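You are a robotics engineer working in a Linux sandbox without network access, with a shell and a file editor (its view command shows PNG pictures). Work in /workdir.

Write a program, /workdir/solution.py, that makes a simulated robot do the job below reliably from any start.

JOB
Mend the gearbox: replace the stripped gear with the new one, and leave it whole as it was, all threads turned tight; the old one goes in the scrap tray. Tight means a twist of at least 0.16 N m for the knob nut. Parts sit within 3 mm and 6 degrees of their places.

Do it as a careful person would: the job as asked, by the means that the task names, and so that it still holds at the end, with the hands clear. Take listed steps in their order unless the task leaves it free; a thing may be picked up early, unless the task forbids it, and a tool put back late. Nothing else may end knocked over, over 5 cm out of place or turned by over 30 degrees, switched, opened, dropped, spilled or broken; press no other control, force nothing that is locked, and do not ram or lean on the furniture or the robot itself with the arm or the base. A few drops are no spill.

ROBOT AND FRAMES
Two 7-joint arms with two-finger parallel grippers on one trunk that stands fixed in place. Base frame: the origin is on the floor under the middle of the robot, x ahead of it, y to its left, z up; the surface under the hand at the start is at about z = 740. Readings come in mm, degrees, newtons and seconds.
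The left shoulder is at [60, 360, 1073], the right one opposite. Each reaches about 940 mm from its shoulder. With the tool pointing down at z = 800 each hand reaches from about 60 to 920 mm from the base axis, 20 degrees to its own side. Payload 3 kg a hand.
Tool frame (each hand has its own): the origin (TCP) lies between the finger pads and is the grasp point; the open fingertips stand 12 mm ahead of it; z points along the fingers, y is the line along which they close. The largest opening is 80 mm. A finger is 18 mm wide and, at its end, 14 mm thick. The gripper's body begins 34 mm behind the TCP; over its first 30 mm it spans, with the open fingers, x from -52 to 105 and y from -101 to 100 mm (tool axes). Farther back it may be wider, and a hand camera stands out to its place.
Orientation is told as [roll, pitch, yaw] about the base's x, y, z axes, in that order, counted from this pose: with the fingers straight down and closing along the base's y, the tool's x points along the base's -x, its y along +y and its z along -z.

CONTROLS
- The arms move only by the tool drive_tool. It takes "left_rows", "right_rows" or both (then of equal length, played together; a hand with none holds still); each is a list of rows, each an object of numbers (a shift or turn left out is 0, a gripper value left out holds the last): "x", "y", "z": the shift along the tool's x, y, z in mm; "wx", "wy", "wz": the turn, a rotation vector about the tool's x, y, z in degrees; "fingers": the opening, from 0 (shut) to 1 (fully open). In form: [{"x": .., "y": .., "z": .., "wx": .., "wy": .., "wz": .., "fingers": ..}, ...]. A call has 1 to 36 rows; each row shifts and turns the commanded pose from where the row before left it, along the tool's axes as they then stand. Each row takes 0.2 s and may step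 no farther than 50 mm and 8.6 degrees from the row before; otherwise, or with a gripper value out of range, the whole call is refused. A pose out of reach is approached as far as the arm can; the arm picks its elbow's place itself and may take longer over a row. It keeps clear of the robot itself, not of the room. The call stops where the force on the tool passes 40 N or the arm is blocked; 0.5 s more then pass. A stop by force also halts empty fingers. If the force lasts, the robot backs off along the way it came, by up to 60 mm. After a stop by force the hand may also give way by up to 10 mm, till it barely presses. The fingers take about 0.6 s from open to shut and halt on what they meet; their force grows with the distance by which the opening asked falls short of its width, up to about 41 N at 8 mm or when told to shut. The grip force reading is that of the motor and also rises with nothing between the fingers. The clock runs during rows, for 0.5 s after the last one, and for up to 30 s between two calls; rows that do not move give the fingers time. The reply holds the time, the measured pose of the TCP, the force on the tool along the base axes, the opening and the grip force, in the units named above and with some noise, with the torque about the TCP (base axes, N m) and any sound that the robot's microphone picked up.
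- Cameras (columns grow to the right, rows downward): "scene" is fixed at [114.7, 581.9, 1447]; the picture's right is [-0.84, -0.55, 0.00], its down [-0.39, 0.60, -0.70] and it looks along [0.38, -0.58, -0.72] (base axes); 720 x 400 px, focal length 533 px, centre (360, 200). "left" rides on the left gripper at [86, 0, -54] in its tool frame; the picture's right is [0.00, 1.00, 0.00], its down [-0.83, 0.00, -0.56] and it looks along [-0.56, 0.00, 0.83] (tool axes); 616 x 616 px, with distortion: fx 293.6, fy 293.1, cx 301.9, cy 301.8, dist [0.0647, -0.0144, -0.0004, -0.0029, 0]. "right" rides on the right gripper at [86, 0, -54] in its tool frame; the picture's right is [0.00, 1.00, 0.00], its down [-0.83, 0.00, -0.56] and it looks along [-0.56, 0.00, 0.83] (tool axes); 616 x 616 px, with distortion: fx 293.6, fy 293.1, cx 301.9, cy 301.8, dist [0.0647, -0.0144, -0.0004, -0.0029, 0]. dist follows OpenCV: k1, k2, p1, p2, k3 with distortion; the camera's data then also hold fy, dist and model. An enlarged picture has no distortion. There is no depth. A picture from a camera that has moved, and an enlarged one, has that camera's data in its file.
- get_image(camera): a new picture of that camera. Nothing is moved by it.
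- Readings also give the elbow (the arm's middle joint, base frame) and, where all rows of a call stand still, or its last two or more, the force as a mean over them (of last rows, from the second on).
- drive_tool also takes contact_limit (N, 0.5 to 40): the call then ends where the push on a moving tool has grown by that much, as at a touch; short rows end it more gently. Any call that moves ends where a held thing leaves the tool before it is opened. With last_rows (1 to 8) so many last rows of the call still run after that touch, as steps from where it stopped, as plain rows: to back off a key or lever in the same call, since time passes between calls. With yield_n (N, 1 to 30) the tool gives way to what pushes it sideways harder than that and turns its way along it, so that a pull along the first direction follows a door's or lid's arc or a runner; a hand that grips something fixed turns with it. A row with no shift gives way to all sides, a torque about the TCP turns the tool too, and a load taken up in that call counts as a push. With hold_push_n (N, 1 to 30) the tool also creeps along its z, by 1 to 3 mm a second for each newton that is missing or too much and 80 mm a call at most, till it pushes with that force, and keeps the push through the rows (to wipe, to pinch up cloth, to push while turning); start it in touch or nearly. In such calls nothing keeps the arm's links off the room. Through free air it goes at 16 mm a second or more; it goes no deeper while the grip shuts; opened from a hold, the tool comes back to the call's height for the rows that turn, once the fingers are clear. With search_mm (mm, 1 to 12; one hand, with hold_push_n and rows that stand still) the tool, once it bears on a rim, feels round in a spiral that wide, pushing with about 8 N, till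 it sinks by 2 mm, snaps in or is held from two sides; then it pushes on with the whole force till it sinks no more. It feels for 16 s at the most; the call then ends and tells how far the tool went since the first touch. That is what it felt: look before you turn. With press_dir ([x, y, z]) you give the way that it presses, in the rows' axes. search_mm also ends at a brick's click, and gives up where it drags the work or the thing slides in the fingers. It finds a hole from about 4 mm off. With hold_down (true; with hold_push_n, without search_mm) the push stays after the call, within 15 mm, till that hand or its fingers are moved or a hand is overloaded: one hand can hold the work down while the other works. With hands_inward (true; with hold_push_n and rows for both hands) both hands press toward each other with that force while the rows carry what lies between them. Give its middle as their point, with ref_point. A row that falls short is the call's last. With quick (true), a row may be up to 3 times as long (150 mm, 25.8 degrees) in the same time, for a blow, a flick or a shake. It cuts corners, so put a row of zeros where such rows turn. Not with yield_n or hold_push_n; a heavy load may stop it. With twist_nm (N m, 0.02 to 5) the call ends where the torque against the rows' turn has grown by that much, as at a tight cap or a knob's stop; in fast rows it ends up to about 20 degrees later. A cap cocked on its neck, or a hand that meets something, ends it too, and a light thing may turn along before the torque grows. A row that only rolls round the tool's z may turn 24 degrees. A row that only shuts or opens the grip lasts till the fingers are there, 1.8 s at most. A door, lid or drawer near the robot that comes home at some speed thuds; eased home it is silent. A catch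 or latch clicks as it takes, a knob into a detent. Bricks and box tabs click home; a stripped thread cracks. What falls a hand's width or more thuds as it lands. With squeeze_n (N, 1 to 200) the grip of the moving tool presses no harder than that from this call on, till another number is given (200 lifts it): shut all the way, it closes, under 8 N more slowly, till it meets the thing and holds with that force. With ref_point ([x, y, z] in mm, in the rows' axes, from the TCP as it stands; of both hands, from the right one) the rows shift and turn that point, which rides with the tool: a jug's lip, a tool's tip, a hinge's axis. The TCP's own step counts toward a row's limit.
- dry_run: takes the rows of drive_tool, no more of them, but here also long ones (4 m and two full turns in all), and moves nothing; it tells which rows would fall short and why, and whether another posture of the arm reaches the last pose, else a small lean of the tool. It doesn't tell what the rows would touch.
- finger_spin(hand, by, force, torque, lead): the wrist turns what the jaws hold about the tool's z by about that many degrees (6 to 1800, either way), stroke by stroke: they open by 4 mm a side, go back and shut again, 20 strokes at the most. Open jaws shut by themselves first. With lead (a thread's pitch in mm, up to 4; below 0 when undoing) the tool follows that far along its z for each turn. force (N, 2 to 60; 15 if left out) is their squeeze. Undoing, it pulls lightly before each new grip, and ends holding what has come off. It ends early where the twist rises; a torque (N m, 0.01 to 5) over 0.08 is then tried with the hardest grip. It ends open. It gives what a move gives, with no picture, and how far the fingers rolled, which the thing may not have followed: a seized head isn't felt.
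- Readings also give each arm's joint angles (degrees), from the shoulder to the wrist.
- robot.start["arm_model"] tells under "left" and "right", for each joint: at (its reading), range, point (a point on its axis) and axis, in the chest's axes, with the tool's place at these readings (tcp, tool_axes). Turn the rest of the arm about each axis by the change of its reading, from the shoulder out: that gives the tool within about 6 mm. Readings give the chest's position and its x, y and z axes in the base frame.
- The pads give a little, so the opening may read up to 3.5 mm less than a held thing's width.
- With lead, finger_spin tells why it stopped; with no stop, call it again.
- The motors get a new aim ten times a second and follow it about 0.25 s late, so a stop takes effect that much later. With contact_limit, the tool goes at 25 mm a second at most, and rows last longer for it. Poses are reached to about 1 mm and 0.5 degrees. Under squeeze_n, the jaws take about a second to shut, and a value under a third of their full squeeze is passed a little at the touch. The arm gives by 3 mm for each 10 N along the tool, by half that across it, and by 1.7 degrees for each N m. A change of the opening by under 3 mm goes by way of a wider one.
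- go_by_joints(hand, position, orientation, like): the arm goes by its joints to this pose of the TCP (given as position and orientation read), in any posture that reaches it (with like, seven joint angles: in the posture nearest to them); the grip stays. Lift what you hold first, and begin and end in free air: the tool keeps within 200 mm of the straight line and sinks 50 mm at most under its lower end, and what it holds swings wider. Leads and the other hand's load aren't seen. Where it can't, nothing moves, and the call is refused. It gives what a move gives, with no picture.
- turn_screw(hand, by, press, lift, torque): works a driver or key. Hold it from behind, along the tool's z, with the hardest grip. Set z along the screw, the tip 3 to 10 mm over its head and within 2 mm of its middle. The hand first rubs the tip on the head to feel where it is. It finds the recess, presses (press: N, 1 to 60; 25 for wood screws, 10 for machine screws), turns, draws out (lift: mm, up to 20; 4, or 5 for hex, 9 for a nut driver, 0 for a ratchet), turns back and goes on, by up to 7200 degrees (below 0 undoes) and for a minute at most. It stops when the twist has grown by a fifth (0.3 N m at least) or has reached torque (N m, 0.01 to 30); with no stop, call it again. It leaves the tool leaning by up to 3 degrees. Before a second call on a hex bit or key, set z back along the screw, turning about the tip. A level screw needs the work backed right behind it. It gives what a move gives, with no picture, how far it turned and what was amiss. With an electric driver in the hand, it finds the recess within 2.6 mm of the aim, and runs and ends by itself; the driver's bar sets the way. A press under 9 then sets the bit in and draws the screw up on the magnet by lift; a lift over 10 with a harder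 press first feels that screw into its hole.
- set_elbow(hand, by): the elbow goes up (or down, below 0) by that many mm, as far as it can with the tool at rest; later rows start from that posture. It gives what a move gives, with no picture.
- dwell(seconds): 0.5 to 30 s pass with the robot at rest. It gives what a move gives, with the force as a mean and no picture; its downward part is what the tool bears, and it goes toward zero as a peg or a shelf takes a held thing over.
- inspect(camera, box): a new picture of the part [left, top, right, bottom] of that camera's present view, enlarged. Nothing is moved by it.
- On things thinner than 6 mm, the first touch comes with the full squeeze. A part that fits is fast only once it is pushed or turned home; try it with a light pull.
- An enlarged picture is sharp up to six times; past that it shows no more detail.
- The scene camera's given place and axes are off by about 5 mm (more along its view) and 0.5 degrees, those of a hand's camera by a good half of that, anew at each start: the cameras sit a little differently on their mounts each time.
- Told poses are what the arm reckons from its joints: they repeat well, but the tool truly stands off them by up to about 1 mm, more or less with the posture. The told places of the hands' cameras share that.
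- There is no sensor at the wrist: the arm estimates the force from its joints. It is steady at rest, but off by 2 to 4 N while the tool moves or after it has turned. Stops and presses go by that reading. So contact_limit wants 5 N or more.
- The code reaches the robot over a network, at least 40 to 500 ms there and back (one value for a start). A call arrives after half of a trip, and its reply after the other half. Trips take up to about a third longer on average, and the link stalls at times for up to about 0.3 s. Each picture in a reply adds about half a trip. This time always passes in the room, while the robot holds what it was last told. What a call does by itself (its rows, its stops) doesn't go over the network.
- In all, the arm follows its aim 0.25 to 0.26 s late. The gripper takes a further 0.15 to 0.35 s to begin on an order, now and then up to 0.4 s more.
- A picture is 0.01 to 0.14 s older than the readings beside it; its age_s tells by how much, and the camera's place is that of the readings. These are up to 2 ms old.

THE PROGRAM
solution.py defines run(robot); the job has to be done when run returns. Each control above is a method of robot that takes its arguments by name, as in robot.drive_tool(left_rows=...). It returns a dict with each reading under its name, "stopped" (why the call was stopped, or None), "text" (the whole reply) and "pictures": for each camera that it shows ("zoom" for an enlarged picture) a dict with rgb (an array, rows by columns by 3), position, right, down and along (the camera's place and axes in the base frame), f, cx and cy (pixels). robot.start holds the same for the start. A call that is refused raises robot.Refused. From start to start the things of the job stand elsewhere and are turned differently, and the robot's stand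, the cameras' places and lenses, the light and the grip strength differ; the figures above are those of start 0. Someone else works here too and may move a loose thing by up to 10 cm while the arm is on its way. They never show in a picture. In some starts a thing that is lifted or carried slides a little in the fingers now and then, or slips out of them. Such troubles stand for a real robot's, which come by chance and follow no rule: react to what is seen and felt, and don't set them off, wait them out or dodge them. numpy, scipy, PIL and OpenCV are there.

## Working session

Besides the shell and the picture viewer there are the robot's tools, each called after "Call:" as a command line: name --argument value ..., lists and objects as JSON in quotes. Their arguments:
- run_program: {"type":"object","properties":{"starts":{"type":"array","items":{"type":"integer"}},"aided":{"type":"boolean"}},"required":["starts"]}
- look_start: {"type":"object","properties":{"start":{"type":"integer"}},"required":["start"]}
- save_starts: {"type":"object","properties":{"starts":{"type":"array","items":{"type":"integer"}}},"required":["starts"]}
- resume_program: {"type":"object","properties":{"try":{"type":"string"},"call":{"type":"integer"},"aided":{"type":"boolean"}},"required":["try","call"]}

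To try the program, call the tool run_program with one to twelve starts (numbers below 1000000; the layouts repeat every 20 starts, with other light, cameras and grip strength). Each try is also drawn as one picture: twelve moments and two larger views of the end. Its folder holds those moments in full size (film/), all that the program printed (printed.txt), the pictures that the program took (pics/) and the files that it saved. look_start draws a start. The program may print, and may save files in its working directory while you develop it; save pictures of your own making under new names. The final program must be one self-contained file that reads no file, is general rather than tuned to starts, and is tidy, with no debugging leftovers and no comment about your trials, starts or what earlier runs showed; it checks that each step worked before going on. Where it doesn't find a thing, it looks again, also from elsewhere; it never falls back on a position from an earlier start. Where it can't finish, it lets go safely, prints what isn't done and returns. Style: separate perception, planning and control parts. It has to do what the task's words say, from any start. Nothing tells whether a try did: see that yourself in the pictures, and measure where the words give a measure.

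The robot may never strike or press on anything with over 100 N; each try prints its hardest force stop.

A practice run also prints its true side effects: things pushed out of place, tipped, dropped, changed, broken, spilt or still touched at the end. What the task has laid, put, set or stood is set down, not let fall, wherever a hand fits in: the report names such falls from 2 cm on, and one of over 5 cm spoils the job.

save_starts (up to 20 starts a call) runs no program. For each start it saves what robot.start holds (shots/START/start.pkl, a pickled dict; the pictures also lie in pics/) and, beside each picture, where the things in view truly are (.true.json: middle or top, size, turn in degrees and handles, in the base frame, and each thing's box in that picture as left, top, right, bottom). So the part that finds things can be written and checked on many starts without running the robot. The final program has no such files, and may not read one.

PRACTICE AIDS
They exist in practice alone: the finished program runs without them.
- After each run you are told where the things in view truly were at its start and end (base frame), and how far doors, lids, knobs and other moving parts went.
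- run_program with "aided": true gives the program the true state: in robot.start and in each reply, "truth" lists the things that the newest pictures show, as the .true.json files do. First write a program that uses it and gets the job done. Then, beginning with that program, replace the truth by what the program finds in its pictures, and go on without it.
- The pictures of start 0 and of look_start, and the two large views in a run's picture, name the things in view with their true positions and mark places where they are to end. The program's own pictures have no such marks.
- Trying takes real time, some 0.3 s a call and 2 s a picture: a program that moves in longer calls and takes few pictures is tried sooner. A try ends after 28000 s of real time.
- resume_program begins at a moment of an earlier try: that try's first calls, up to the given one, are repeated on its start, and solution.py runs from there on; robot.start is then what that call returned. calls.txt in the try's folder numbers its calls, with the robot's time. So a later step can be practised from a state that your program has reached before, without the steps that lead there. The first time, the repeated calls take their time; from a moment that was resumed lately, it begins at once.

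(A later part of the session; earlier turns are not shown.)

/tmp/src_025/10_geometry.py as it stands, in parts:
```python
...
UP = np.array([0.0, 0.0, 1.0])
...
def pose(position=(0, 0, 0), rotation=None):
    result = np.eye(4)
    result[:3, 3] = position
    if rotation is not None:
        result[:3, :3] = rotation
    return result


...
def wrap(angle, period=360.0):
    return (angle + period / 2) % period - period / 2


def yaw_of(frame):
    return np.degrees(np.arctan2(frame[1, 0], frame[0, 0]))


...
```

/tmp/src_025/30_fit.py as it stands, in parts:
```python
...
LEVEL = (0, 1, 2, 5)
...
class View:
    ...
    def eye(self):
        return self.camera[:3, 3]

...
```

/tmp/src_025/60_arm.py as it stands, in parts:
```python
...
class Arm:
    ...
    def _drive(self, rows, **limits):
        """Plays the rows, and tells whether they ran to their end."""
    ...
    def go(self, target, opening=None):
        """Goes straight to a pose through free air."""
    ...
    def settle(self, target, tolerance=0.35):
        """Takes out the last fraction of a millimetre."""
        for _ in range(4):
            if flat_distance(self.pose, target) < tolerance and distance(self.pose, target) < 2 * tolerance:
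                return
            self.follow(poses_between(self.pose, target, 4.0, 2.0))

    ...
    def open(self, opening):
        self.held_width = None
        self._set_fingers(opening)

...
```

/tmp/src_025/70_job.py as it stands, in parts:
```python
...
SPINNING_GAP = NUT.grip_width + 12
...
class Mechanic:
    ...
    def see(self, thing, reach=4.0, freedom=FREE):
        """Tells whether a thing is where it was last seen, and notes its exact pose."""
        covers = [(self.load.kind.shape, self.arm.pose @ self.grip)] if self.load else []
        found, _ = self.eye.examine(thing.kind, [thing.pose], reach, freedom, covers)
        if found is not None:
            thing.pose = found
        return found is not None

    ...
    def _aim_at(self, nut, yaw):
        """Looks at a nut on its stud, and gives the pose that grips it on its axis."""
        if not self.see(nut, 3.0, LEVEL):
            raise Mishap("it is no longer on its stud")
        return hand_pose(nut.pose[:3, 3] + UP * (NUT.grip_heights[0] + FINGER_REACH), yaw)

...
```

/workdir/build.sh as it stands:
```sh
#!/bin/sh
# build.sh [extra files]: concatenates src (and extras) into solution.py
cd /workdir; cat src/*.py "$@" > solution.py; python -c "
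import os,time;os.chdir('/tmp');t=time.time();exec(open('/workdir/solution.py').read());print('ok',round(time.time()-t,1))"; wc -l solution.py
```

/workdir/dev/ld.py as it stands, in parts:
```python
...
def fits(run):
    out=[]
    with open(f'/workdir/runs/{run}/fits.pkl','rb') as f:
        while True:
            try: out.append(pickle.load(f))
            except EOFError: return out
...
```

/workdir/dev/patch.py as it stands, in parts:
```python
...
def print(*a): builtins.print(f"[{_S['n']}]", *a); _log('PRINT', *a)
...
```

```bash
cd /workdir; cat src/30_fit.py src/40_eye.py
```

```text
# ======================================================================================
# Perception: pictures, and fitting the parts' edges to them
# ======================================================================================

FLAT = (0, 1, 5)              # what a fit may change: x, y, z and the turns about them
LEVEL = (0, 1, 2, 5)
FREE = (0, 1, 2, 3, 4, 5)


class View:
    """An undistorted picture of the hand camera, with the poses of camera and tool."""

    def __init__(self, picture, mount, mount_error, opening):
        self.told = self.told_pose(picture)
        self.tool = self.told @ inv(mount)
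        self.camera = self.told @ mount_error
        self.focal = picture["f"]
        self.centre = np.array([picture["cx"], picture["cy"]])
        self.opening = opening
        self._show(np.ascontiguousarray(picture["rgb"], np.uint8))

    def _show(self, rgb):
        self.rgb = rgb
        self.tones = cv2.GaussianBlur(np.sqrt(rgb.astype(np.float32) + 12), (0, 0), 1.0)
        self._directions = {}

    def coarse(self, point):
        """The same view with one pixel for each mm at the point, in which no teeth show."""
        scale = 1 / self.pixels_per_mm(point)
        view = copy(self)
        view.focal, view.centre = self.focal * scale, (self.centre + 0.5) * scale - 0.5
        view._show(cv2.resize(self.rgb, None, fx=scale, fy=scale, interpolation=cv2.INTER_AREA))
        return view

    @staticmethod
    def told_pose(picture):
        axes = np.column_stack([picture["right"], picture["down"], picture["along"]])
        return pose(picture["position"], Rotation.from_matrix(axes).as_matrix())

    @property
    def eye(self):
        return self.camera[:3, 3]

    def project(self, points):
        local = (points - self.eye) @ self.camera[:3, :3]
        return self.centre + self.focal * local[..., :2] / np.maximum(local[..., 2:], 1.0)

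    def pixels_per_mm(self, point):
        return self.focal / max((point - self.eye) @ self.camera[:3, 2], 20.0)

    def shows(self, points, margin=4):
        """Which points lie in the picture and are not hidden by the hand."""
        pixels = self.project(points)
        seen = ((pixels > margin) & (pixels < np.array(self.rgb.shape[1::-1]) - 1 - margin)).all(-1)
        to_tool = inv(self.tool)
        eye = apply(to_tool, self.eye)
        rays = apply(to_tool, points) - eye + 1e-9
        for low, high in finger_boxes(self.opening) + [PALM_BOX]:
            first, second = (low - eye) / rays, (high - eye) / rays
            enter, leave = np.minimum(first, second).max(-1), np.maximum(first, second).min(-1)
            seen &= ~((enter < leave) & (enter < 1) & (leave > 0))
        return seen

    def directions(self, blur):
        """Per pixel the doubled angle of the edge there, as a vector of length 0 to 1."""
        blur = round(blur * 2) / 2
        if 0 not in self._directions:
            gx = cv2.Sobel(self.tones, cv2.CV_32F, 1, 0, scale=1 / 8)
            gy = cv2.Sobel(self.tones, cv2.CV_32F, 0, 1, scale=1 / 8)
            xx, yy, xy = (gx * gx).sum(-1), (gy * gy).sum(-1), (gx * gy).sum(-1)
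            floor = max(5 * np.median(xx + yy), 0.004)
            self._directions[0] = np.dstack([xx - yy, 2 * xy]) / (xx + yy + floor)[..., None]
        if blur not in self._directions:
            self._directions[blur] = cv2.GaussianBlur(self._directions[0], (0, 0), blur)
        return self._directions[blur]

    def edges_of(self, shape, frame, covers=()):
        """The shape's edge points that should show (own frame), and their normals in the picture.

        covers lists (shape, pose) of other things that may hide some.
        """
        points, tangents, probes = shape.edges(apply(inv(frame), self.eye))
        seen = self.shows(apply(frame, points))
        for other, other_frame in [(shape, frame), *covers]:
            back = inv(other_frame)
            seen[seen] = ~other.hides(apply(back @ frame, probes[seen]), apply(back, self.eye))
        points = points[seen]
        along = self.project(apply(frame, points + 0.1 * tangents[seen])) - self.project(apply(frame, points))
        along /= norm(along, axis=1, keepdims=True) + 1e-9
        return points, np.column_stack([-along[:, 1], along[:, 0]])

    def agreement(self, placed, normals, blur=0.0):
        """How well sets of edge points (..., n, 3) fall on edges of their direction: up to 1."""
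        field = self.directions(blur)
        pixels = np.clip(np.round(self.project(placed)).astype(int), 0, np.array(field.shape[1::-1]) - 1)
        found = field[pixels[..., 1], pixels[..., 0]]
        wanted = np.column_stack([normals[:, 0] ** 2 - normals[:, 1] ** 2, 2 * normals.prod(1)])
        return (found * wanted).sum((-1, -2)) / max(len(normals), 40)

    def nearest_edges(self, pixels, normals, reach):
        """For each pixel the strongest near edge along its normal, and a weight for it."""
        offsets = span(reach + 1.5, 0.5)
        spots = (pixels[:, None] + normals[:, None] * offsets[:, None]).astype(np.float32)
        tones = cv2.remap(self.tones, spots[..., 0], spots[..., 1], cv2.INTER_CUBIC,
                          borderMode=cv2.BORDER_REPLICATE)
        slope = norm(tones[:, 4:] - tones[:, :-4], axis=-1) / 2
        before, here, after = slope[:, :-2], slope[:, 1:-1], slope[:, 2:]
        offsets = offsets[3:-3]
        merit = here * (here >= before) * (here > after) * np.exp(-(offsets / reach) ** 2)
        pick = np.arange(len(pixels)), merit.argmax(1)
        bend = np.minimum(before[pick] - 2 * here[pick] + after[pick], -1e-6)
        offset = offsets[pick[1]] + np.clip(0.25 * (before[pick] - after[pick]) / bend, -0.5, 0.5)
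        strength = here[pick] * (merit[pick] > 0)
        return pixels + normals * offset[:, None], strength ** 2 / (strength ** 2 + 0.15 ** 2)


@dataclass
class Fit:
    pose: np.ndarray
    score: float


def best_first(fits):
    return sorted(fits, key=lambda fit: -fit.score)


def score_of(shape, frame, views, covers=()):
    scores = []
    for view in views:
        points, normals = view.edges_of(shape, frame, covers)
        scores.append(view.agreement(apply(frame, points), normals))
    return float(np.mean(scores))


def refine(shape, frame, views, freedom, reach=0.7, covers=()):
    """Moves a pose that is right to within reach (mm) until the edges match."""
    freedom = list(freedom)
    for share in (1.0, 0.7, 0.5, 0.3, 0.2, 0.2):
        matches = []
        for view in views:
            points, normals = view.edges_of(shape, frame, covers)
            if len(points):
                pixels = max(share * reach * view.pixels_per_mm(frame[:3, 3]), 2.0)
                targets, weights = view.nearest_edges(view.project(apply(frame, points)), normals, pixels)
                matches.append((view, points, normals, targets, weights, pixels))
        if not matches:
            return Fit(frame, 0.0)
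        for _ in range(3):
            system, pull = 1e-3 * np.eye(len(freedom)), np.zeros(len(freedom))
            for view, points, normals, targets, weights, pixels in matches:
                placed = apply(frame, points)
                at = view.project(placed)
                miss = ((targets - at) * normals).sum(1)
                by_shift = np.column_stack([((view.project(placed + 0.01 * axis) - at) * normals).sum(1) * 100
                                            for axis in np.eye(3)])
                by_turn = np.radians(np.cross(placed - frame[:3, 3], by_shift))
                slopes = np.hstack([by_shift, by_turn])[:, freedom]
                weighted = slopes.T * weights / (1 + (miss / (0.3 * pixels)) ** 2)
                system += weighted @ slopes
                pull += weighted @ miss
            step = np.zeros(6)
            step[freedom] = np.clip(np.linalg.solve(system, pull), -5, 5)
            frame = shifted(turned(frame, turn(*step[3:])), step[:3])
    return Fit(frame, score_of(shape, frame, views, covers))


def search(shape, guesses, shifts, step, views, freedom, covers=(), keep=3):
    """Tries every guess at every shift in the first view, and refines the best few."""
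    view = views[0]
    rough = []
    for guess in guesses:
        points, normals = view.edges_of(shape, guess, covers)
        thin = slice(None, None, max(len(points) // 200, 1))
        blur = 0.4 * step * view.pixels_per_mm(guess[:3, 3])
        scores = view.agreement(apply(guess, points[thin]) + shifts[:, None], normals[thin], blur)
        rough.append(Fit(shifted(guess, shifts[scores.argmax()]), scores.max()))
    return best_first(refine(shape, fit.pose, views, freedom, 1.4 * step, covers) for fit in best_first(rough)[:keep])[0]


def triangulate(shape, guess, shifts, views):
    """Shifts a pose to where each view likes it best, and takes the place where those sights cross."""
    system, pull, edges = np.zeros((3, 3)), np.zeros(3), []
    for view in views:
        points, normals = view.edges_of(shape, guess)
        placed = apply(guess, points)
        sight = unit(guess[:3, 3] - view.eye)
        across = np.eye(3) - np.outer(sight, sight)
        system += across
        pull += across @ shifts[view.agreement(placed + shifts[:, None], normals, 1.0).argmax()]
        edges.append((view, placed, normals))
    shift = np.linalg.solve(system, pull)
    return Fit(shifted(guess, shift), np.mean([view.agreement(placed + shift, normals, 1.0)
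                                               for view, placed, normals in edges]))


def spun(frame, pitch, count):
    """The pose in several turns about its own axis, spread over one pitch of its teeth."""
    return [frame @ level_pose((0, 0, 0), pitch * (index / count - 0.5)) for index in range(count)]


def flat_shifts(reach, step):
    return grid(span(reach, step), span(reach, step), [0.0])


# ======================================================================================
# Perception: finding and measuring things
# ======================================================================================

MAP_CELL = 2.0                # maps show the arm's work area from above
MAP_X = np.arange(200.0, 900.0, MAP_CELL)
MAP_Y = np.arange(-460.0, 680.0, MAP_CELL)
GOLDEN_ANGLE = 137.5          # steps by it spread directions evenly


def map_cells(points):
    cells = np.round((points[:, :2] - [MAP_X[0], MAP_Y[0]]) / MAP_CELL).astype(int)
    return tuple(np.clip(cells, 0, [len(MAP_X) - 1, len(MAP_Y) - 1]).T)


def likeness(shape, yaw, mask, board):
    """For each cell, how well a patch of the mask fills the shape's outline; board round it helps."""
    offsets = span(norm(shape.half) + 12, MAP_CELL)
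    inside = shape.shades(grid(offsets, offsets, [0.0]) @ turn(z=yaw))
    inside = inside.reshape(len(offsets), -1).astype(np.float32)
    border = cv2.dilate(inside, cv2.getStructuringElement(cv2.MORPH_ELLIPSE, (11, 11))) - inside
    return sum(cv2.filter2D(cells.astype(np.float32), -1, zone / zone.sum(), borderType=cv2.BORDER_CONSTANT)
               for cells, zone in ((mask, inside), (0.3 * board - 0.7 * mask, border)))


def likely_places(kind, mask, board, level, count):
    """Poses at which a map of the kind's colour shows its outline, the likeliest first."""
    yaws = [0.0] if kind.teeth else np.arange(0.0, 180.0, 5.0)
    scores = np.array([likeness(kind.shape, yaw, mask, board) for yaw in yaws])
    best = scores.max(0)
    for _ in range(count):
        row, column = np.unravel_index(best.argmax(), best.shape)
        if best[row, column] < 0.45:
            return
        yield level_pose((MAP_X[row], MAP_Y[column], level), yaws[scores[:, row, column].argmax()])
        cv2.circle(best, (int(column), int(row)), int(1.5 * kind.shape.radius / MAP_CELL), 0, -1)


def spins(kind, guess):
    """The turns of a guess that a search has to try."""
    return spun(guess, 360 / kind.teeth, 6) if kind.teeth else spun(guess, 12, 8)


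def match(kind, guesses, shifts, views, freedom, covers=()):
    """The best fit of a kind of thing near the guesses."""
    guesses = [spin for guess in guesses for spin in spins(kind, guess)]
    fit = search(kind.shape, guesses, shifts, kind.detail, views, freedom, covers)
    if kind.has_pinion:
        whole_teeth = spun(fit.pose, 180, kind.teeth // 2)
        best = max(whole_teeth, key=lambda frame: score_of(kind.shape, frame, views[:1]))
        fit = refine(kind.shape, best, views, freedom, covers=covers)
    return fit


def attitudes(kind, long_axis):
    """The ways in which a fallen part may be turned; of a long one, its long axis is roughly known."""
    if kind.teeth:
        tilts = np.degrees(np.arccos(np.linspace(1, -1, 500)))
        return [turn(z=GOLDEN_ANGLE * index) @ turn(y=tilt) for index, tilt in enumerate(tilts)]
    along = turn(z=np.degrees(np.arctan2(long_axis[1], long_axis[0]))) @ turn(y=-np.degrees(np.arcsin(long_axis[2])))
    return [along @ turn(z=yaw) @ turn(y=pitch) @ turn(x=roll) @ turn(z=end)
            for yaw, pitch, roll, end in grid(span(4, 2), span(15, 5), span(75, 25), [0, 180])]


def match_anyhow(kind, middle, long_axis, views):
    """The best fit of a part that lies in any attitude near a point."""
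    coarse = [view.coarse(middle) for view in views]
    rough = [triangulate(kind.blank, pose(middle - rotation @ kind.shape.middle, rotation), flat_shifts(10.5, 1.5), coarse)
             for rotation in attitudes(kind, long_axis)]
    rough = [refine(kind.blank, fit.pose, coarse, FREE, 4.0) for fit in best_first(rough)[:24]]
    guesses = [best_first(rough)[0].pose]
    for fit in best_first(rough):
        if len(guesses) < 3 and all(fit.pose[:3, 2] @ guess[:3, 2] < 0.99 for guess in guesses):
            guesses.append(fit.pose)
    reverse = turned(np.eye(4), turn(x=180) if kind.teeth else turn(z=180), kind.shape.middle)
    return best_first(match(kind, [guess], flat_shifts(2 * kind.detail, kind.detail), [view], FREE)
                      for guess in (*guesses, guesses[0] @ reverse) for view in views)[0]


class Eye:
    """The hand's camera. It looks from wherever the arm stands."""

    def __init__(self, robot, arm):
        self.robot, self.arm = robot, arm
        lens = robot.start["pictures"][arm.side]
        self.size = lens["rgb"].shape[0]
        self.matrix = np.array([[lens["f"], 0, lens["cx"]], [0, lens.get("fy", lens["f"]), lens["cy"]], [0, 0, 1]])
        self.distortion = np.array(lens.get("dist", np.zeros(5)), float)
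        self.mount = inv(arm.pose) @ View.told_pose(lens)
        self.mount_error = np.eye(4)
        self.gains = np.ones(3)

    def _take(self, box):
        reply = self.robot.inspect(camera=self.arm.side, box=[int(edge) for edge in box])
        return View(reply["pictures"]["zoom"], self.mount, self.mount_error, self.arm.opening)

    def wide_view(self):
        return self._take([0, 0, self.size, self.size])

    def close_view(self, points, margin):
        """An enlarged picture that shows the points, and a margin (mm) round them."""
        local = apply(inv(self.arm.pose @ self.mount @ self.mount_error), points)
        depths = np.maximum(local[:, 2:], 20.0)
        rays = np.column_stack([np.clip(local[:, :2] / depths, -1.1, 1.1), np.ones(len(local))])
        pixels = cv2.projectPoints(rays, np.zeros(3), np.zeros(3), self.matrix, self.distortion)[0][:, 0]
        half = np.ptp(pixels, axis=0).max() / 2 + margin * self.matrix[0, 0] / depths.mean()
        half = int(np.clip(half, self.size / 14, self.size / 2))
        middle = np.clip(np.round((pixels.min(0) + pixels.max(0)) / 2), half, self.size - half)
        return self._take([*(middle - half), *(middle + half)])

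    def colour_map(self, view, colour, level):
        """Which cells of the map, laid at this height, show the colour."""
        points = grid(MAP_X, MAP_Y, [level])
        pixels = view.project(points).reshape(len(MAP_X), len(MAP_Y), 2).astype(np.float32)
        rgb = cv2.remap(view.rgb, pixels[..., 0], pixels[..., 1], cv2.INTER_LINEAR)
        mask = colour.covers(self._hsv(rgb))
        mask[mask] = view.shows(points[mask.ravel()])
        return mask

    def _hsv(self, rgb):
        """Colours under balanced light; what is overexposed stays white."""
        balanced = np.minimum(rgb * self.gains / 255, self.gains.min())
        return cv2.cvtColor(balanced.astype(np.float32), cv2.COLOR_RGB2HSV)

    @staticmethod
    def _samples(view, points):
        pixels = np.round(view.project(points[view.shows(points)])).astype(int)
        return view.rgb[pixels[:, 1], pixels[:, 0]]

    def _shows_colour(self, kind, frame, view):
        samples = self._samples(view, apply(frame, kind.shape.faces * [1, 1, 0] + kind.shape.middle))
        return len(samples) > 5 and kind.colour.covers(self._hsv(samples[None])).mean() > 0.2

    def _believes(self, kind, fit, view, expected=False):
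        """Whether the edges match well enough; less will do for a part in its colour and expected place."""
        if not self._shows_colour(kind, fit.pose, view):
            return fit.score >= kind.good_score + 0.08
        return fit.score >= kind.good_score * (0.75 if expected else 1.0)

    def balance_colours(self, view, gearbox):
        """Takes the board beside the gearbox as the measure of the light's colour."""
        samples = self._samples(view, apply(gearbox, grid(span(150, 10), [-85, -75, -65, -55, 85, 95], [0.0])))
        self.gains = BOARD_RGB / np.maximum(np.median(samples, axis=0), 1)

    def calibrate(self, sightings, spacing):
        """Works out how the camera truly sits on the hand, and returns where two marks are.

        The marks lie at one height, a known spacing apart. A sighting is (view, which mark,
        where the view put it).
        """
        def misses(unknowns):
            error, marks = pose(unknowns[:3], turn(*unknowns[3:6])), unknowns[6:].reshape(2, 3)
            between = marks[1] - marks[0]
            terms = [unknowns[:3] / 4, unknowns[3:6] / 0.4, [(norm(between) - spacing) / 0.3, between[2] / 0.3]]
            for view, mark, point in sightings:
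                seen = apply(inv(view.camera), point)
                miss = apply(inv(view.told @ error), marks[mark]) - seen
                depth_miss = seen * (miss @ seen) / (seen @ seen)
                terms.append((miss - 0.8 * depth_miss) / 0.25)
            return np.concatenate(terms)

        marks = [np.mean([point for _, mark, point in sightings if mark == index], 0) for index in (0, 1)]
        solved = least_squares(misses, np.concatenate([np.zeros(6), *marks]), loss="soft_l1", f_scale=2)
        if np.median(np.abs(solved.fun)) > 3:
            raise Trouble("the pictures of the gearbox do not agree with each other")
        self.mount_error = pose(solved.x[:3], turn(*solved.x[3:6]))
        return solved.x[6:].reshape(2, 3)

    def examine(self, kind, guesses, reach, freedom=FREE, covers=()):
        """The thing's pose, if it lies within reach of a guess, and the view that was taken."""
        view = self.close_view(apply(guesses[0], kind.shape.skin), reach + 3)
        fit = match(kind, guesses, flat_shifts(reach, kind.detail), [view], freedom, covers)
        expected = freedom == FREE and distance(fit.pose, guesses[0]) < 1.5
        return (fit.pose if self._believes(kind, fit, view, expected) else None), view

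    def spot(self, kind, view, level, count=3, taken=()):
        """Looks through a wide view for a thing that stands at about this height.

        Things at the poses in taken are passed over.
        """
        mask, board = (self.colour_map(view, colour, level + kind.shape.height / 2)
                       for colour in (kind.colour, BOARD_BLUE))
        for guess in likely_places(kind, mask, board, level, count + len(taken)):
            if any(flat_distance(guess, other) < kind.shape.radius for other in taken):
                continue
            guesses = [guess] if kind.teeth else spun(guess, 360, 2)
            found, _ = self.examine(kind, guesses, 8 * kind.detail, LEVEL)
            if found is not None:
                return found
        return None

    def patches(self, kind, views, level, taken):
        """Where all views show something of a kind's colour and size: (middle, long axis) each."""
        heights = level + np.arange(-45.0, 130.0, 5.0)
        volume = np.stack([np.all([self.colour_map(view, kind.colour, height) for view in views], 0)
                           for height in heights], -1)
        labels, _ = ndimage.label(ndimage.uniform_filter(volume.astype(np.float32), (5, 5, 3)) > 0.12)
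        found = []
        for label, box in enumerate(ndimage.find_objects(labels), 1):
            points = grid(MAP_X[box[0]], MAP_Y[box[1]], heights[box[2]])[(labels[box] == label).ravel()]
            for other in taken:
                points = points[norm(points[:, :2] - other[:2, 3], axis=1) > kind.shape.radius + 3]
            if len(points) > 30 and 0.8 < np.ptp(points[:, :2], axis=0).max() / kind.shape.radius < 4.2:
                found.append(points)
        return [(points.mean(0), np.linalg.eigh(np.cov(points.T))[1][:, -1])
                for points in sorted(found, key=len, reverse=True)]

    def make_out(self, kind, middle, long_axis, views):
        """The pose of a part that views from several sides show, however it lies, or None."""
        found = match_anyhow(kind, middle, long_axis, views).pose
        witnesses = 0
        for view in views:
            fit = search(kind.shape, [found], flat_shifts(3, kind.detail), kind.detail, [view], (0, 1, 2))
            witnesses += self._shows_colour(kind, fit.pose, view) and self._believes(kind, fit, view, True)
        return found if witnesses >= 2 else None

    def in_hand(self, kind, guess):
        """The pose of the thing between the fingers, which may have slid or swung there."""
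        view = self.close_view(apply(guess, kind.shape.skin), 8)
        axes, tcp = view.tool[:3, :3], view.tool[:3, 3]
        fits = []
        for reach, angles in ((1.8, [0.0]), (8.0, span(28, 7))):
            guesses = [turned(guess, turn(*angle * axes[:, 1]), tcp) for angle in angles]
            slides = span(reach, kind.detail)
            shifts = grid(slides, span(kind.detail, kind.detail), slides) @ axes.T
            fits.append(match(kind, guesses, shifts, [view], FREE))
            if fits[-1].score > 1.2 * kind.good_score:
                break
        fit = best_first(fits)[0]
        return fit.pose if fit.score >= 0.8 * kind.good_score else None

    def pin_view(self, shape, guess):
        return self.close_view(apply(guess, [[0, 0, 0], [0, 0, shape.height]]), shape.radius + 8)

    @staticmethod
    def locate_pin(shape, guess, views, covers):
        """The place of a shaft or stud that views from two sides show, or None."""
        for reach in (2.5, 7.0):
            fit = search(shape, [shifted(guess, UP * rise) for rise in (0, -0.8, 0.8)],
                         flat_shifts(reach, 0.4), 0.5, views, (0, 1, 2), covers)
            if min(refine(shape, fit.pose, [view], (0, 1), covers=covers).score for view in views) > 0.35:
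                return fit.pose[:3, 3]
        return None

    def bare_board(self, views, level):
        """A map of how far each cell lies inside the bare part of the board."""
        bare = np.any([self.colour_map(view, BOARD_BLUE, level) for view in views], 0)
        return MAP_CELL * cv2.distanceTransform(cv2.medianBlur(bare.astype(np.uint8), 3), cv2.DIST_L2, 5)

    def leaflet_foot(self, views, gearbox):
        """A pose on the line where the leaflet stands, its x axis away from the gearbox, or None."""
        level = gearbox[2, 3] - BOARD_THICKNESS
        paper = np.any([self.colour_map(view, WHITE, level) for view in views], 0)
        paper = cv2.medianBlur(paper.astype(np.uint8), 5)
        gaps, along = np.arange(60.0, 300.0, MAP_CELL), span(300, 4)
        best, best_step = None, 0.2
        for yaw in wrap(yaw_of(gearbox) + 90, 180) + span(20, 0.5):
            across = level_pose((*gearbox[:2, 3], level), yaw)
            whiteness = paper[map_cells(apply(across, grid(gaps, along, [0.0])))].reshape(len(gaps), -1).mean(1)
            steps = whiteness[2:] - 2 * whiteness[:-2]
            if steps.max() > best_step:
                best, best_step = across @ pose((gaps[steps.argmax() + 1], 0, 0)), steps.max()
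        return best
```

```bash
cd /workdir; cat dev/patch.py dev/mkresume.py lg.sh dev/drop.py; ls runs | tail -15; ls runs/025_start42; tail -30 runs/025_start42/calls.txt | cut -c1-200
```

```text
# ---------------------------------------------------------------- development logging
import builtins, pickle, sys, time, traceback
np.set_printoptions(suppress=True, precision=2, linewidth=200)
_LOG = open('log.txt', 'w'); _T0 = time.time(); _S = dict(n=0, t=0, fits=[], truth=None)
def _log(*a): builtins.print(*a, file=_LOG, flush=True)
def print(*a): builtins.print(f"[{_S['n']}]", *a); _log('PRINT', *a)
def _who():
    f = sys._getframe(2); names = []
    while f:
        if isinstance(f.f_locals.get('self'), (Mechanic, Eye, Arm)) and f.f_code.co_name not in ('_drive', '_take', 'follow', '<listcomp>'): names.append(f.f_code.co_name)
        f = f.f_back
    return '<'.join(names[:3])
def _p(T): return 'None' if T is None else f"{T[:3,3].round(2).tolist()} y{yaw_of(T):.1f} t{tilt_of(T):.1f}"
class _Robot:
    def __init__(s, r): s.r = r; s.start = r.start; s.Refused = r.Refused
    def __getattr__(s, name):
        def call(**k):
            if _S.get('drop') and 'left_rows' in k and _S['m'].load is not None and _who().startswith('go'):
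                rows = k['left_rows']
                if _S['drop'] <= len(rows):
                    i = _S['drop'] - 1; rows = [dict(r) for r in (rows + [{'z': 0.0}] * 4)[:i + 4]] + [{'fingers': 0.0}]
                    rows[i]['fingers'] = (_S['m'].arm.opening + 8) / 80; k['left_rows'] = rows; _S['drop'] = None; _log('DROP')
                else: _S['drop'] -= len(rows)
            rep = getattr(s.r, name)(**k); _S['n'] += 1
            side = 'right' if 'right_rows' in k else 'left'
            if rep.get('truth'): _S['truth'] = rep['truth']
            if side + '_position' in rep:
                g = lambda key: np.round(rep[side + '_' + key], 2).tolist()
                extra = {a: b for a, b in rep.items() if not a.startswith(('left', 'right', 'chest', 'stop')) and a not in ('text', 'pictures', 'truth', 'time_s')}
                _log(_S['n'], f"t{rep['time_s']}/{time.time()-_T0:.0f}", _who(), g('position'), g('orientation'), 'F', g('contact_force'), 'Tz', g('ft_torque')[2], 'w', g('gripper_width'), 'g', g('finger_force'), 'J', ','.join(str(round(a)) for a in g('joint angles')), ('STOP ' + rep['stopped'][:130]) if rep['stopped'] else '', extra or '')
            return rep
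        return call
_NAMES = {id(v): k for k, v in list(globals().items()) if isinstance(v, Kind)}
_TRUE = dict(NEW_GEAR='new gear', OLD_GEAR='stripped gear', ORANGE_GEAR='orange gear', NUT='knob nut', COVER='gearbox cover', TRAY='scrap tray')
def _keep(**k):
    with open('fits.pkl', 'ab') as f: pickle.dump(k, f)
_match = match
def match(kind, guesses, shifts, views, freedom, covers=()):
    t = time.process_time(); fit = _match(kind, guesses, shifts, views, freedom, covers); name = _NAMES.get(id(kind), '?')
    tr = [t for t in _S['truth'] or [] if t['name'] == _TRUE.get(name) and 'centre' in t]
    tr = sorted(tr, key=lambda t: norm(np.array(t['centre']) - fit.pose[:3, 3]))[:1]
    _log(_S['n'], '  FIT', _who(), name, _p(fit.pose), f's{fit.score:.2f} cpu{time.process_time()-t:.1f}', *[('true', t['centre'], t['yaw'], t['tilt']) for t in tr])
    _keep(n=[v.n for v in views], name=name, guess=guesses[0], pose=fit.pose, score=fit.score, opening=views[0].opening, error=inv(views[0].told) @ views[0].camera, who=_who())
    return fit
_take = Eye._take
def _take2(self, box):
    v = _take(self, box); v.n = _S['n']; return v
Eye._take = _take2
_pin = Eye.locate_pin
def _pin2(shape, guess, views, covers):
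    r = _pin(shape, guess, views, covers); T = guess if r is None else pose(r, guess[:3, :3])
    _log(_S['n'], '  PIN', r, 'off', T[:3, 3] - guess[:3, 3], [round(score_of(shape, T, [v], covers), 2) for v in views])
    _keep(n=[v.n for v in views], name='PIN%g' % shape.height, guess=guess, pose=T, score=0, opening=views[0].opening, error=inv(views[0].told) @ views[0].camera, who='pin')
    return r
Eye.locate_pin = staticmethod(_pin2)
_cal = Eye.calibrate
def _cal2(self, s, sp):
    r = _cal(self, s, sp); _log('  CAL', len(s), r.tolist(), self.mount_error[:3, 3], turn_between(np.eye(4), self.mount_error), 'gains', self.gains); return r
Eye.calibrate = _cal2
_foot = Eye.leaflet_foot
def _foot2(self, v, g):
    r = _foot(self, v, g); _log('  LEAFLET', _p(r), [x.n for x in v]); _keep(name='survey', n=[x.n for x in v], gearbox=g, gains=self.gains, error=self.mount_error, opening=80); return r
Eye.leaflet_foot = _foot2
_patches = Eye.patches
def _patches2(self, kind, views, level, taken):
    t = time.process_time(); r = _patches(self, kind, views, level, taken)
    _log(_S['n'], '  PATCHES', [m.round().tolist() for m, _ in r[:4]], f'cpu{time.process_time()-t:.1f}')
    _keep(name='patches', kind=_NAMES[id(kind)], n=[v.n for v in views], level=level, taken=taken, gains=self.gains, error=self.mount_error, truth=_true(_NAMES[id(kind)])); return r
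Eye.patches = _patches2
def _true(name): return [(t['centre'], t['yaw'], t['tilt']) for t in _S['truth'] or [] if t['name'] == _TRUE.get(name) and 'centre' in t]
_any = match_anyhow
def match_anyhow(kind, middle, axis, views):
    global match
    t = time.process_time(); logged, match = match, _match
    fit = _any(kind, middle, axis, views); match = logged; name = _NAMES[id(kind)]
    _log(_S['n'], '  ANY', name, _p(fit.pose), f's{fit.score:.2f} cpu{time.process_time()-t:.1f}', _true(name))
    _keep(n=[v.n for v in views], name=name, middle=middle, axis=axis, pose=fit.pose, score=fit.score, opening=80, error=inv(views[0].told) @ views[0].camera, who='any', truth=_true(name))
    return fit
_transfer = Mechanic.persist
def _transfer2(s, name, put, *things):
    _log('=====', _S['n'], name); _S['m'] = s
    _S['drop'] = _RNG.integers(1, 24) if _RNG.random() < DROP else None
    _keep(name='state', n=[_S['n']], poses=[t.pose for t in s.bench.things], leaflet=s.bench.leaflet)
    return _transfer(s, name, put, *things)
Mechanic.persist = _transfer2
DROP = 0.0; _RNG = np.random.default_rng()
_run = run
def run(robot):
    try: _run(_Robot(robot))
    except Exception: print(traceback.format_exc()[-900:])
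# mkresume.py RUN n first_step astray_index [extra code]
import sys,base64,zlib
exec(open('/workdir/dev/ld.py').read())
run,n,step,idx=sys.argv[1],*map(int,sys.argv[2:5]); b,e=bench_at(run,n); sv=[f for f in fits(run) if f['name']=='survey'][0]
st=dict(poses=[None if t.pose is None else t.pose.tolist() for t in b.things],leaflet=b.leaflet.round().astype(int).tolist(),bare=b.bare.round().astype(int).tolist(),gains=sv['gains'].tolist(),error=sv['error'].tolist())
open('/workdir/dev/resume.py','w').write(f'''
import json, zlib, base64
_ST = json.loads(zlib.decompress(base64.b64decode({base64.b64encode(zlib.compress(json.dumps(st).encode()))!r})))
_persist3 = Mechanic.persist; _K = [0]
def _persist4(s, name, step, *things):
    _K[0] += 1
    if _K[0] == 1:
        for t, p in zip(s.bench.things, _ST['poses']): t.pose = None if p is None else np.array(p)
        s.bench.leaflet = np.array(_ST['leaflet'], float); s.bench.bare = np.array(_ST['bare'], float); s.eye.gains = np.array(_ST['gains']); s.eye.mount_error = np.array(_ST['error'])
        if {idx} >= 0: t = s.bench.things[{idx}]; t.astray = True; t.pose = pose((*s.arm.pose[:2, 3], s.bench.level))
    if {step} <= _K[0] - 1 <= LAST: _persist3(s, name, step, *things)
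Mechanic.persist = _persist4; LAST = {step}
_run2 = run
def run(robot):
    robot.start = dict(robot.start, pictures=robot.get_image(camera='left')['pictures'])
    _run2(robot)
'''+'\n'.join(sys.argv[5:])+'\n')
#!/bin/sh
# lg.sh run from to [grep]
awk -v a=$2 -v b=$3 '{if($1+0>0)n=$1+0} n>=a&&n<=b' /workdir/runs/$1/log.txt | grep -E "${4:-.}" | sed -e 's/examine<//' -e 's/in_hand<see_load/hand/' -e 's/  */ /g' -e "s/('true', /T/" -e 's/\.0\([],)]\)/\1/g' -e 's/, /,/g' -e 's/ cpu0\.[0-9]//' -e 's/ t[0-9.]*\/[0-9]*//' -e "${J:-s/ J [-0-9,]*//}" -e 's/stopped in row/row/' -e 's/(left hand)//' | cut -c1-${W:-175}
DROP = 0.6
020_start18
021_start18
022_start10
023_start4
024_start4
025_start40
025_start41
025_start42
025_start43
025_start44
025_start45
025_start46
025_start47
025_start48
025_start49
calls.txt
film
film.png
fits.pkl
log.txt
pics
printed.txt
solution.py
424 608.5 s drive_tool
425 608.5 s inspect
426 611.8 s drive_tool
427 614.8 s drive_tool
428 614.9 s inspect
429 618.3 s drive_tool
430 621.7 s drive_tool
431 622.0 s inspect
432 622.2 s inspect
433 630.7 s drive_tool
434 631.5 s drive_tool
435 632.7 s drive_tool
436 635.1 s drive_tool
437 635.2 s inspect
438 637.3 s drive_tool
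439 638.1 s drive_tool
440 639.8 s drive_tool
441 639.9 s inspect
442 641.1 s drive_tool
443 642.1 s drive_tool
444 645.1 s drive_tool
445 645.2 s inspect
446 645.5 s inspect
447 647.0 s drive_tool
448 649.2 s drive_tool
449 649.2 s inspect
450 649.6 s inspect
451 649.9 s inspect
452 650.9 s drive_tool
453 652.2 s drive_tool
```

```bash
cd /workdir; for s in 42 46; do echo == $s; W=200 ./lg.sh 025_start$s 0 9999 '_tighten|PRINT' ; done; grep -h "tight at" runs/025_start*/printed.txt | tr '\n' ' '
```

```text
== 42
358 roll<_tighten<screw_on [462.8,180.3,831.9] [0.1,0,-80.2] F [1.6,-1.5,-0.5] Tz 0.21 w 23.7 g 28.9 STOP row 17 : the torque grew by the amount asked; the commanded pose is now the measured one 
359 twist_and_release<_tighten<screw_on [462.8,180.3,831.9] [0.1,0,-85.9] F [0.6,-0.6,0.7] Tz 0.31 w 23.7 g 29.2 
361 roll<_tighten<screw_on [462.4,181,831.6] [-0.1,0,5.4] F [1.5,-0.5,0.5] Tz -0.02 w 36.8 g 0.1 
363 roll<_tighten<screw_on [463,179.7,832.8] [0,-0.1,-49.1] F [1.1,-1.3,-2.4] Tz 0.01 w 23.6 g 29.7 STOP row 12 : the torque grew by the amount asked; the commanded pose is now the measured one 
364 twist_and_release<_tighten<screw_on [463,179.7,832.8] [-0.1,-0.1,-54.6] F [-0.1,-2.1,-1.3] Tz 0.36 w 23.6 g 29.5 
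366 roll<_tighten<screw_on [462.6,179.9,832.4] [-0.2,-0.1,5.7] F [-1.3,1.4,0] Tz 0.1 w 36.4 g 0.0 
368 roll<_tighten<screw_on [462.7,180.3,833] [0,0.1,-19.7] F [1.7,-1.6,-0.8] Tz -0.03 w 23.6 g 28.5 STOP row 7 : the torque grew by the amount asked; the commanded pose is now the measured one 
369 twist_and_release<_tighten<screw_on [462.9,180.3,833] [-0.1,0.1,-24.7] F [1.5,-2.3,-1] Tz 0.46 w 23.6 g 29.2 
371 FIT see<_tighten NUT [462.61,180.79,816.1] y-83.4 t0.0 s0.90
PRINT knob nut: tight at 0.37 N m
372 go<rise<_tighten [461.9,180,864.7] [-0.1,0.1,-25.3] F [1.2,-1.3,-0.8] Tz 0.16 w 36.4 g 0.1 
433 roll<_tighten<screw_on [462.8,20.2,832] [0.1,0.3,-156.8] F [1.7,-0.9,-1] Tz -0.27 w 23.6 g 28.9 STOP row 31 : the torque grew by the amount asked; the commanded pose is now the measured one 
434 twist_and_release<_tighten<screw_on [463.1,20.1,831.9] [0,0.1,-161.9] F [0.5,-3.7,-1.2] Tz 0.29 w 23.6 g 28.5 
436 roll<_tighten<screw_on [463.6,20.1,832.4] [-0.1,-0.2,5.8] F [-1.5,-1.5,-0.5] Tz 0.04 w 36.6 g 0.0 
438 roll<_tighten<screw_on [460.9,19.7,832.6] [0,-0.2,-0.8] F [1.2,-0.8,-0.2] Tz -0.18 w 24.8 g 28.8 STOP row 5 : the torque grew by the amount asked; the commanded pose is now the measured one 
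439 twist_and_release<_tighten<screw_on [461,19.9,832.6] [0,-0.2,-6] F [1,0,-0.3] Tz 0.09 w 25.1 g 28.9 
441 FIT see<_tighten NUT [462.18,19.96,816.27] y-122.3 t0.0 s0.91
PRINT knob nut: tight at 0.25 N m
442 go<rise<_tighten [460.8,20.2,864.1] [0,-0.2,-6.5] F [0.5,0.7,1.4] Tz -0.15 w 36.1 g 0.0 
PRINT The gearbox is mended,and the stripped gear lies in the scrap tray.
== 46
371 roll<_tighten<screw_on [461.8,179.2,831.6] [-0.4,0,-51.4] F [-1.2,-1.8,-0.4] Tz 0.32 w 24.6 g 35.1 STOP row 13 : the torque grew by the amount asked; the commanded pose is now the measured one 
372 twist_and_release<_tighten<screw_on [461.9,179.3,831.6] [-0.4,0,-57.3] F [-1.5,-0.1,-0.6] Tz 0.31 w 24.6 g 35.0 
374 roll<_tighten<screw_on [461.8,179.6,831.4] [-0.2,0.3,5.2] F [-0.8,-0.8,0.2] Tz -0.01 w 36.5 g 0.0 
376 roll<_tighten<screw_on [462.9,180,830.9] [0,-0.1,-100.5] F [-2.3,3.5,0.9] Tz 0.45 w 23.7 g 34.7 STOP row 21 : the torque grew by the amount asked; the commanded pose is now the measured one 
377 twist_and_release<_tighten<screw_on [463,179.9,830.9] [0,-0.1,-106.4] F [-0.6,1.9,1.6] Tz 0.43 w 23.7 g 34.8 
379 roll<_tighten<screw_on [463,179.4,831.3] [-0.1,-0.3,5.2] F [0,0.3,-1.7] Tz -0.03 w 36.5 g 0.0 
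381 roll<_tighten<screw_on [462.1,179,831.6] [0.1,0.5,-49.3] F [-2,-0.3,2.6] Tz 0.17 w 25.3 g 34.5 STOP row 12 : the torque grew by the amount asked; the commanded pose is now the measured one 
382 twist_and_release<_tighten<screw_on [462.2,179,831.6] [0.2,0.5,-54.5] F [-1.1,-0.7,0.7] Tz 0.43 w 25.3 g 35.3 
384 roll<_tighten<screw_on [462.1,179.2,831.5] [0.3,0.1,5.4] F [0.5,-1.9,0.3] Tz -0.15 w 36.2 g 0.2 
386 roll<_tighten<screw_on [462.4,178.5,831.7] [0.2,0.1,-13.6] F [-0.9,1.3,-0.6] Tz 0.14 w 24.6 g 35.2 STOP row 6 : the torque grew by the amount asked; the commanded pose is now the measured one 
387 twist_and_release<_tighten<screw_on [462.8,178.6,831.6] [0,0,-18.7] F [-0.8,0.1,-2.2] Tz 0.53 w 25.0 g 35.4 
389 FIT see<_tighten NUT [462.74,178.3,815.59] y-79.7 t0.0 s0.83
PRINT knob nut: tight at 0.36 N m
390 go<rise<_tighten [462.3,178.7,863.6] [0,0.1,-19.5] F [-0.7,0.6,-2.2] Tz 0.21 w 36.8 g 0.0 
446 roll<_tighten<screw_on [461.9,18.3,831.6] [-0.2,0.2,-69.2] F [-2.9,0.2,1.2] Tz 0.25 w 24.6 g 34.8 STOP row 15 : the torque grew by the amount asked; the commanded pose is now the measured one 
447 twist_and_release<_tighten<screw_on [461.9,18.3,831.6] [-0.1,0.1,-75.3] F [-4.9,2.1,0.1] Tz 0.45 w 24.6 g 34.7 
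449 roll<_tighten<screw_on [461.7,18.9,831.2] [0.1,0.2,5.5] F [-1,-0.2,0] Tz -0.11 w 36.5 g 0.1 
451 roll<_tighten<screw_on [462.1,18.4,831.2] [0.3,0.1,-108.3] F [-0.7,1.3,-0.3] Tz 0.5 w 23.7 g 35.3 STOP row 22 : the torque grew by the amount asked; the commanded pose is now the measured one 
452 twist_and_release<_tighten<screw_on [462.2,18.4,831.2] [0.3,0.1,-113.9] F [-2.7,1.6,0.7] Tz 0.54 w 23.7 g 35.1 
454 roll<_tighten<screw_on [462.2,18.8,831] [-0.2,-0.5,5.3] F [-1.8,0.1,-0.3] Tz -0.03 w 36.5 g 0.1 
456 roll<_tighten<screw_on [461.3,18,831.3] [0,0.2,4.4] F [-0.3,0.5,0.6] Tz -0.05 w 25.0 g 35.0 STOP row 3 : the torque grew by the amount asked; the commanded pose is now the measured one 
457 twist_and_release<_tighten<screw_on [461.3,18.1,831.3] [-0.1,0.2,-1.1] F [-0.5,-0.3,0.2] Tz 0.36 w 25.0 g 35.3 
459 roll<_tighten<screw_on [461.5,18.3,831.3] [-0.1,0.2,4.8] F [-1.3,0.7,-0.8] Tz 0.04 w 36.2 g 0.1 
461 roll<_tighten<screw_on [461.6,18.2,831.7] [0.1,0,175.1] F [-4.7,3.4,5.2] Tz 0.79 w 25.3 g 34.3 
462 twist_and_release<_tighten<screw_on [461.5,18.2,831.7] [0.1,0.1,169] F [-3.8,3.3,2.4] Tz 0.75 w 25.0 g 35.4 
464 roll<_tighten<screw_on [460.7,17.5,831.8] [-0.2,0.1,5.5] F [-1.2,-0.9,0.1] Tz -0.02 w 35.8 g 0.0 
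466 roll<_tighten<screw_on [461.5,18,830.2] [0.1,-0.1,4.2] F [1.7,0.7,1.1] Tz -0.16 w 25.0 g 34.7 STOP row 3 : the torque grew by the amount asked; the commanded pose is now the measured one 
467 twist_and_release<_tighten<screw_on [461.9,18.1,830.2] [-0.1,-0.2,-1] F [-0.8,0.2,-0.4] Tz 0.14 w 25.3 g 34.7 
469 roll<_tighten<screw_on [461.9,17.9,830.2] [0.4,0,4.9] F [0.5,0.9,-0.5] Tz 0.03 w 36.2 g 0.0 
471 roll<_tighten<screw_on [461.6,18.2,831.6] [0.1,0.2,175.5] F [-0.4,1.8,1.9] Tz 0.85 w 25.3 g 35.1 
472 twist_and_release<_tighten<screw_on [461.4,18.3,831.7] [0.1,0.2,169.1] F [-2.1,2.5,2] Tz 0.75 w 25.3 g 34.5 
474 roll<_tighten<screw_on [461.7,18.3,831.3] [-0.4,-0.3,5.5] F [0.9,-1.1,0.6] Tz -0.09 w 36.2 g 0.0 
476 roll<_tighten<screw_on [460.9,18,831.3] [0.1,0.2,4.5] F [-1.1,1.5,-1] Tz -0.02 w 25.0 g 34.9 STOP row 3 : the torque grew by the amount asked; the commanded pose is now the measured one 
477 twist_and_release<_tighten<screw_on [461.1,18.2,831.3] [0,0.1,-0.8] F [0.3,-0.3,-2.1] Tz 0.41 w 25.3 g 34.8 
479 FIT see<_tighten NUT [461.44,18.16,815.34] y-71.4 t0.0 s0.87
PRINT knob nut: tight at 0.36 N m
480 go<rise<_tighten [460.7,18.1,863.2] [0,0.1,-1.5] F [-1.2,1.1,-0.3] Tz 0.05 w 36.2 g 0.0 
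PRINT The gearbox is mended,and the stripped gear lies in the scrap tray.
[371] knob nut: tight at 0.65 N m [454] knob nut: tight at 0.47 N m [361] knob nut: tight at 0.79 N m [427] knob nut: tight at 0.46 N m [371] knob nut: tight at 0.37 N m [441] knob nut: tight at 0.25 N m [378] knob nut: tight at 0.57 N m [444] knob nut: tight at 0.43 N m [364] knob nut: tight at 0.37 N m [430] knob nut: tight at 0.31 N m [378] knob nut: tight at 0.40 N m [443] knob nut: tight at 0.35 N m [389] knob nut: tight at 0.36 N m [479] knob nut: tight at 0.36 N m [449] knob nut: tight at 0.54 N m [515] knob nut: tight at 0.30 N m [363] knob nut: tight at 0.43 N m [431] knob nut: tight at 0.33 N m [361] knob nut: tight at 0.34 N m [423] knob nut: tight at 0.47 N m 
```

```bash
cd /workdir; cat dev/probe.py | head -30; cat > dev/probe2.py <<'EOF'

def run(robot):
    robot.start = dict(robot.start, pictures=robot.get_image(camera='left')['pictures'])
    m = Mechanic(robot); arm = m.arm
    nut = m.bench.nuts[1]; nut.pose = pose(arm.pose[:3, 3] - UP * 16)
    ok = m.see(nut, 6.0, LEVEL); print('seen', ok, nut.pose[:3, 3].round(1), round(wrap(yaw_of(nut.pose), 30), 1))
    def tz():
        return robot.dwell(seconds=1.0)['left_ft_torque'][2]
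    for sign, squeezes in ((1, (2, 4, 6, 8, 11, 15, 20)), (-1, (4, 6, 8, 11, 15, 20, 30))):
        for sq in squeezes:
            arm.go(m._aim_at(nut, -60)); arm.settle(m._aim_at(nut, -60))
            y0 = yaw_of(nut.pose)
            arm._drive([{'fingers': 0.0}] + [{'z': 0.0}] * 8 + [{'wz': sign * 2.0}] * 6, squeeze_n=sq)
            a = arm.torque; b = tz(); w = arm.opening
            arm.open(SPINNING_GAP); c = arm.torque; d = tz()
            m.see(nut, 3.0, LEVEL)
            print(sign, 'squeeze', sq, 'w', w, f'twist {a - c:.2f} / {b - d:.2f}', 'nut turned', round(wrap(y0 - yaw_of(nut.pose), 30), 1))
EOF
./build.sh dev/probe2.py
```

```text
def run(robot):
    robot = _Robot(robot); arm = Arm(robot, 'left'); arm.unwind(HIGH); arm.go(hand_pose((450, 500, 950), -90))
ok 0.4
1879 solution.py
```

Call:
resume_program --try "025_start42" --call 441

```text
start 42: the program ran to its end; ended at 841 s after 155 calls; force stops 0; side effects: none; picture: runs/026_start42/film.png
truly, at the start (base frame, mm): blue gear middle [463.0, 124.0, 789.0], turned -90.0 degrees; new gear middle [466.0, 307.0, 759.0], turned 30.0 degrees; orange gear middle [463.0, 64.0, 812.0], turned -90.0 degrees; gearbox cover middle [463.0, 100.0, 813.0], turned -90.0 degrees; knob nut middle [463.0, 180.0, 824.0], turned -90.0 degrees; knob nut middle [463.0, 20.0, 824.0], turned -90.0 degrees; stripped gear middle [463.0, 95.0, 799.0], turned -90.0 degrees; scrap tray top [478.0, -135.0, 754.0], turned -90.0 degrees; scrap tray middle [478.0, -135.0, 763.0], turned -90.0 degrees; gearbox leaflet middle [704.0, 105.0, 873.0], turned -93.0 degrees; gearbox base middle [463.0, 100.0, 786.0], turned -90.0 degrees; controller leaflet middle [932.0, -205.0, 873.0],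 turned -90.0 degrees; gearbox repair board middle [428.0, 100.0, 751.0], turned -90.0 degrees
truly, at the end (base frame, mm): blue gear middle [463.0, 125.0, 789.0], turned -90.0 degrees; new gear middle [463.0, 96.0, 799.0], turned 28.0 degrees; orange gear middle [463.0, 65.0, 812.0], turned -90.0 degrees; gearbox cover middle [464.0, 101.0, 813.0], turned -90.0 degrees; knob nut middle [463.0, 181.0, 824.0], turned -2.0 degrees; knob nut middle [463.0, 21.0, 824.0], turned -10.0 degrees; stripped gear middle [478.0, -135.0, 763.0], turned -90.0 degrees; scrap tray top [478.0, -135.0, 754.0], turned -90.0 degrees; gearbox base middle [463.0, 101.0, 786.0], turned -90.0 degrees; gearbox repair board middle [428.0, 100.0, 751.0], turned -90.0 degrees; scrap tray middle [478.0, -135.0, 763.0], turned -90.0 degrees; gearbox leaflet middle [704.0, 105.0, 873.0], turned -93.0 degrees; black patch lead middle [548.0, -643.0, 743.0]; black patch plug middle [649.0, -598.0, 746.0], turned -90.0 degrees
seen True [457.1  22.9 817.9] -2.3
1 squeeze 2 w 24.4 twist 0.00 / -0.05 nut turned -0.2
1 squeeze 4 w 24.9 twist -0.09 / -0.05 nut turned -0.0
1 squeeze 6 w 24.8 twist 0.03 / -0.01 nut turned -0.1
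1 squeeze 8 w 24.8 twist 0.00 / -0.01 nut turned -0.1
1 squeeze 11 w 24.6 twist -0.07 / -0.12 nut turned -0.2
1 squeeze 15 w 24.1 twist 0.02 / -0.03 nut turned -0.0
1 squeeze 20 w 24.1 twist 0.00 / -0.03 nut turned -0.0
-1 squeeze 4 w 25.5 twist -0.01 / -0.06 nut turned -0.1
-1 squeeze 6 w 25.3 twist -0.07 / -0.01 nut turned -0.0
-1 squeeze 8 w 25.3 twist -0.13 / -0.03 nut turned -0.1
-1 squeeze 11 w 25.1 twist 0.10 / 0.01 nut turned -0.1
-1 squeeze 15 w 24.8 twist -0.05 / 0.00 nut turned -0.2
-1 squeeze 20 w 25.1 twist -0.15 / 0.00 nut turned -0.3
-1 squeeze 30 w 24.4 twist -0.21 / -0.15 nut turned -0.5
```

```bash
cd /workdir; python - <<'EOF'
exec(open('/workdir/dev/ld.py').read())
sv=[f for f in fits('025_start42') if f['name']=='survey'][0]
open('dev/probe2.py','w').write(f'''

def run(robot):
    robot.start = dict(robot.start, pictures=robot.get_image(camera='left')['pictures'])
    m = Mechanic(robot); arm = m.arm; m.eye.mount_error = np.array({sv['error'].tolist()}); m.eye.gains = np.array({sv['gains'].tolist()})
'''+'''
    nut = m.bench.nuts[1]; nut.pose = pose(arm.pose[:3, 3] - UP * 16)
    ok = m.see(nut, 6.0, LEVEL); print('seen', ok, nut.pose[:3, 3].round(1), round(wrap(yaw_of(nut.pose), 30), 1))
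    def tz():
        return robot.dwell(seconds=2.0)['left_ft_torque'][2]
    print([tz() for _ in range(6)])
    for sign, squeezes in ((1, (4, 8, 12, 16, 20)), (-1, (8, 12, 16, 20, 25, 200, 200))):
        for sq in squeezes:
            arm.go(m._aim_at(nut, -60)); arm.settle(m._aim_at(nut, -60))
            y0 = yaw_of(nut.pose)
            arm._drive([{'fingers': 0.0}] + [{'z': 0.0}] * 8, squeeze_n=sq); ts = [tz()]
            for k in range(3):
                arm._drive([{'wz': sign * 3.0}] * 3); ts.append(tz())
            w = arm.opening
            arm.open(SPINNING_GAP); d = tz()
            m.see(nut, 3.0, LEVEL)
            print(sign, 'squeeze', sq, 'w', w, ts, 'free', d, 'nut turned', round(wrap(y0 - yaw_of(nut.pose), 30), 1))
''')
EOF
./build.sh dev/probe2.py
```

```text
ok 0.3
1884 solution.py
```

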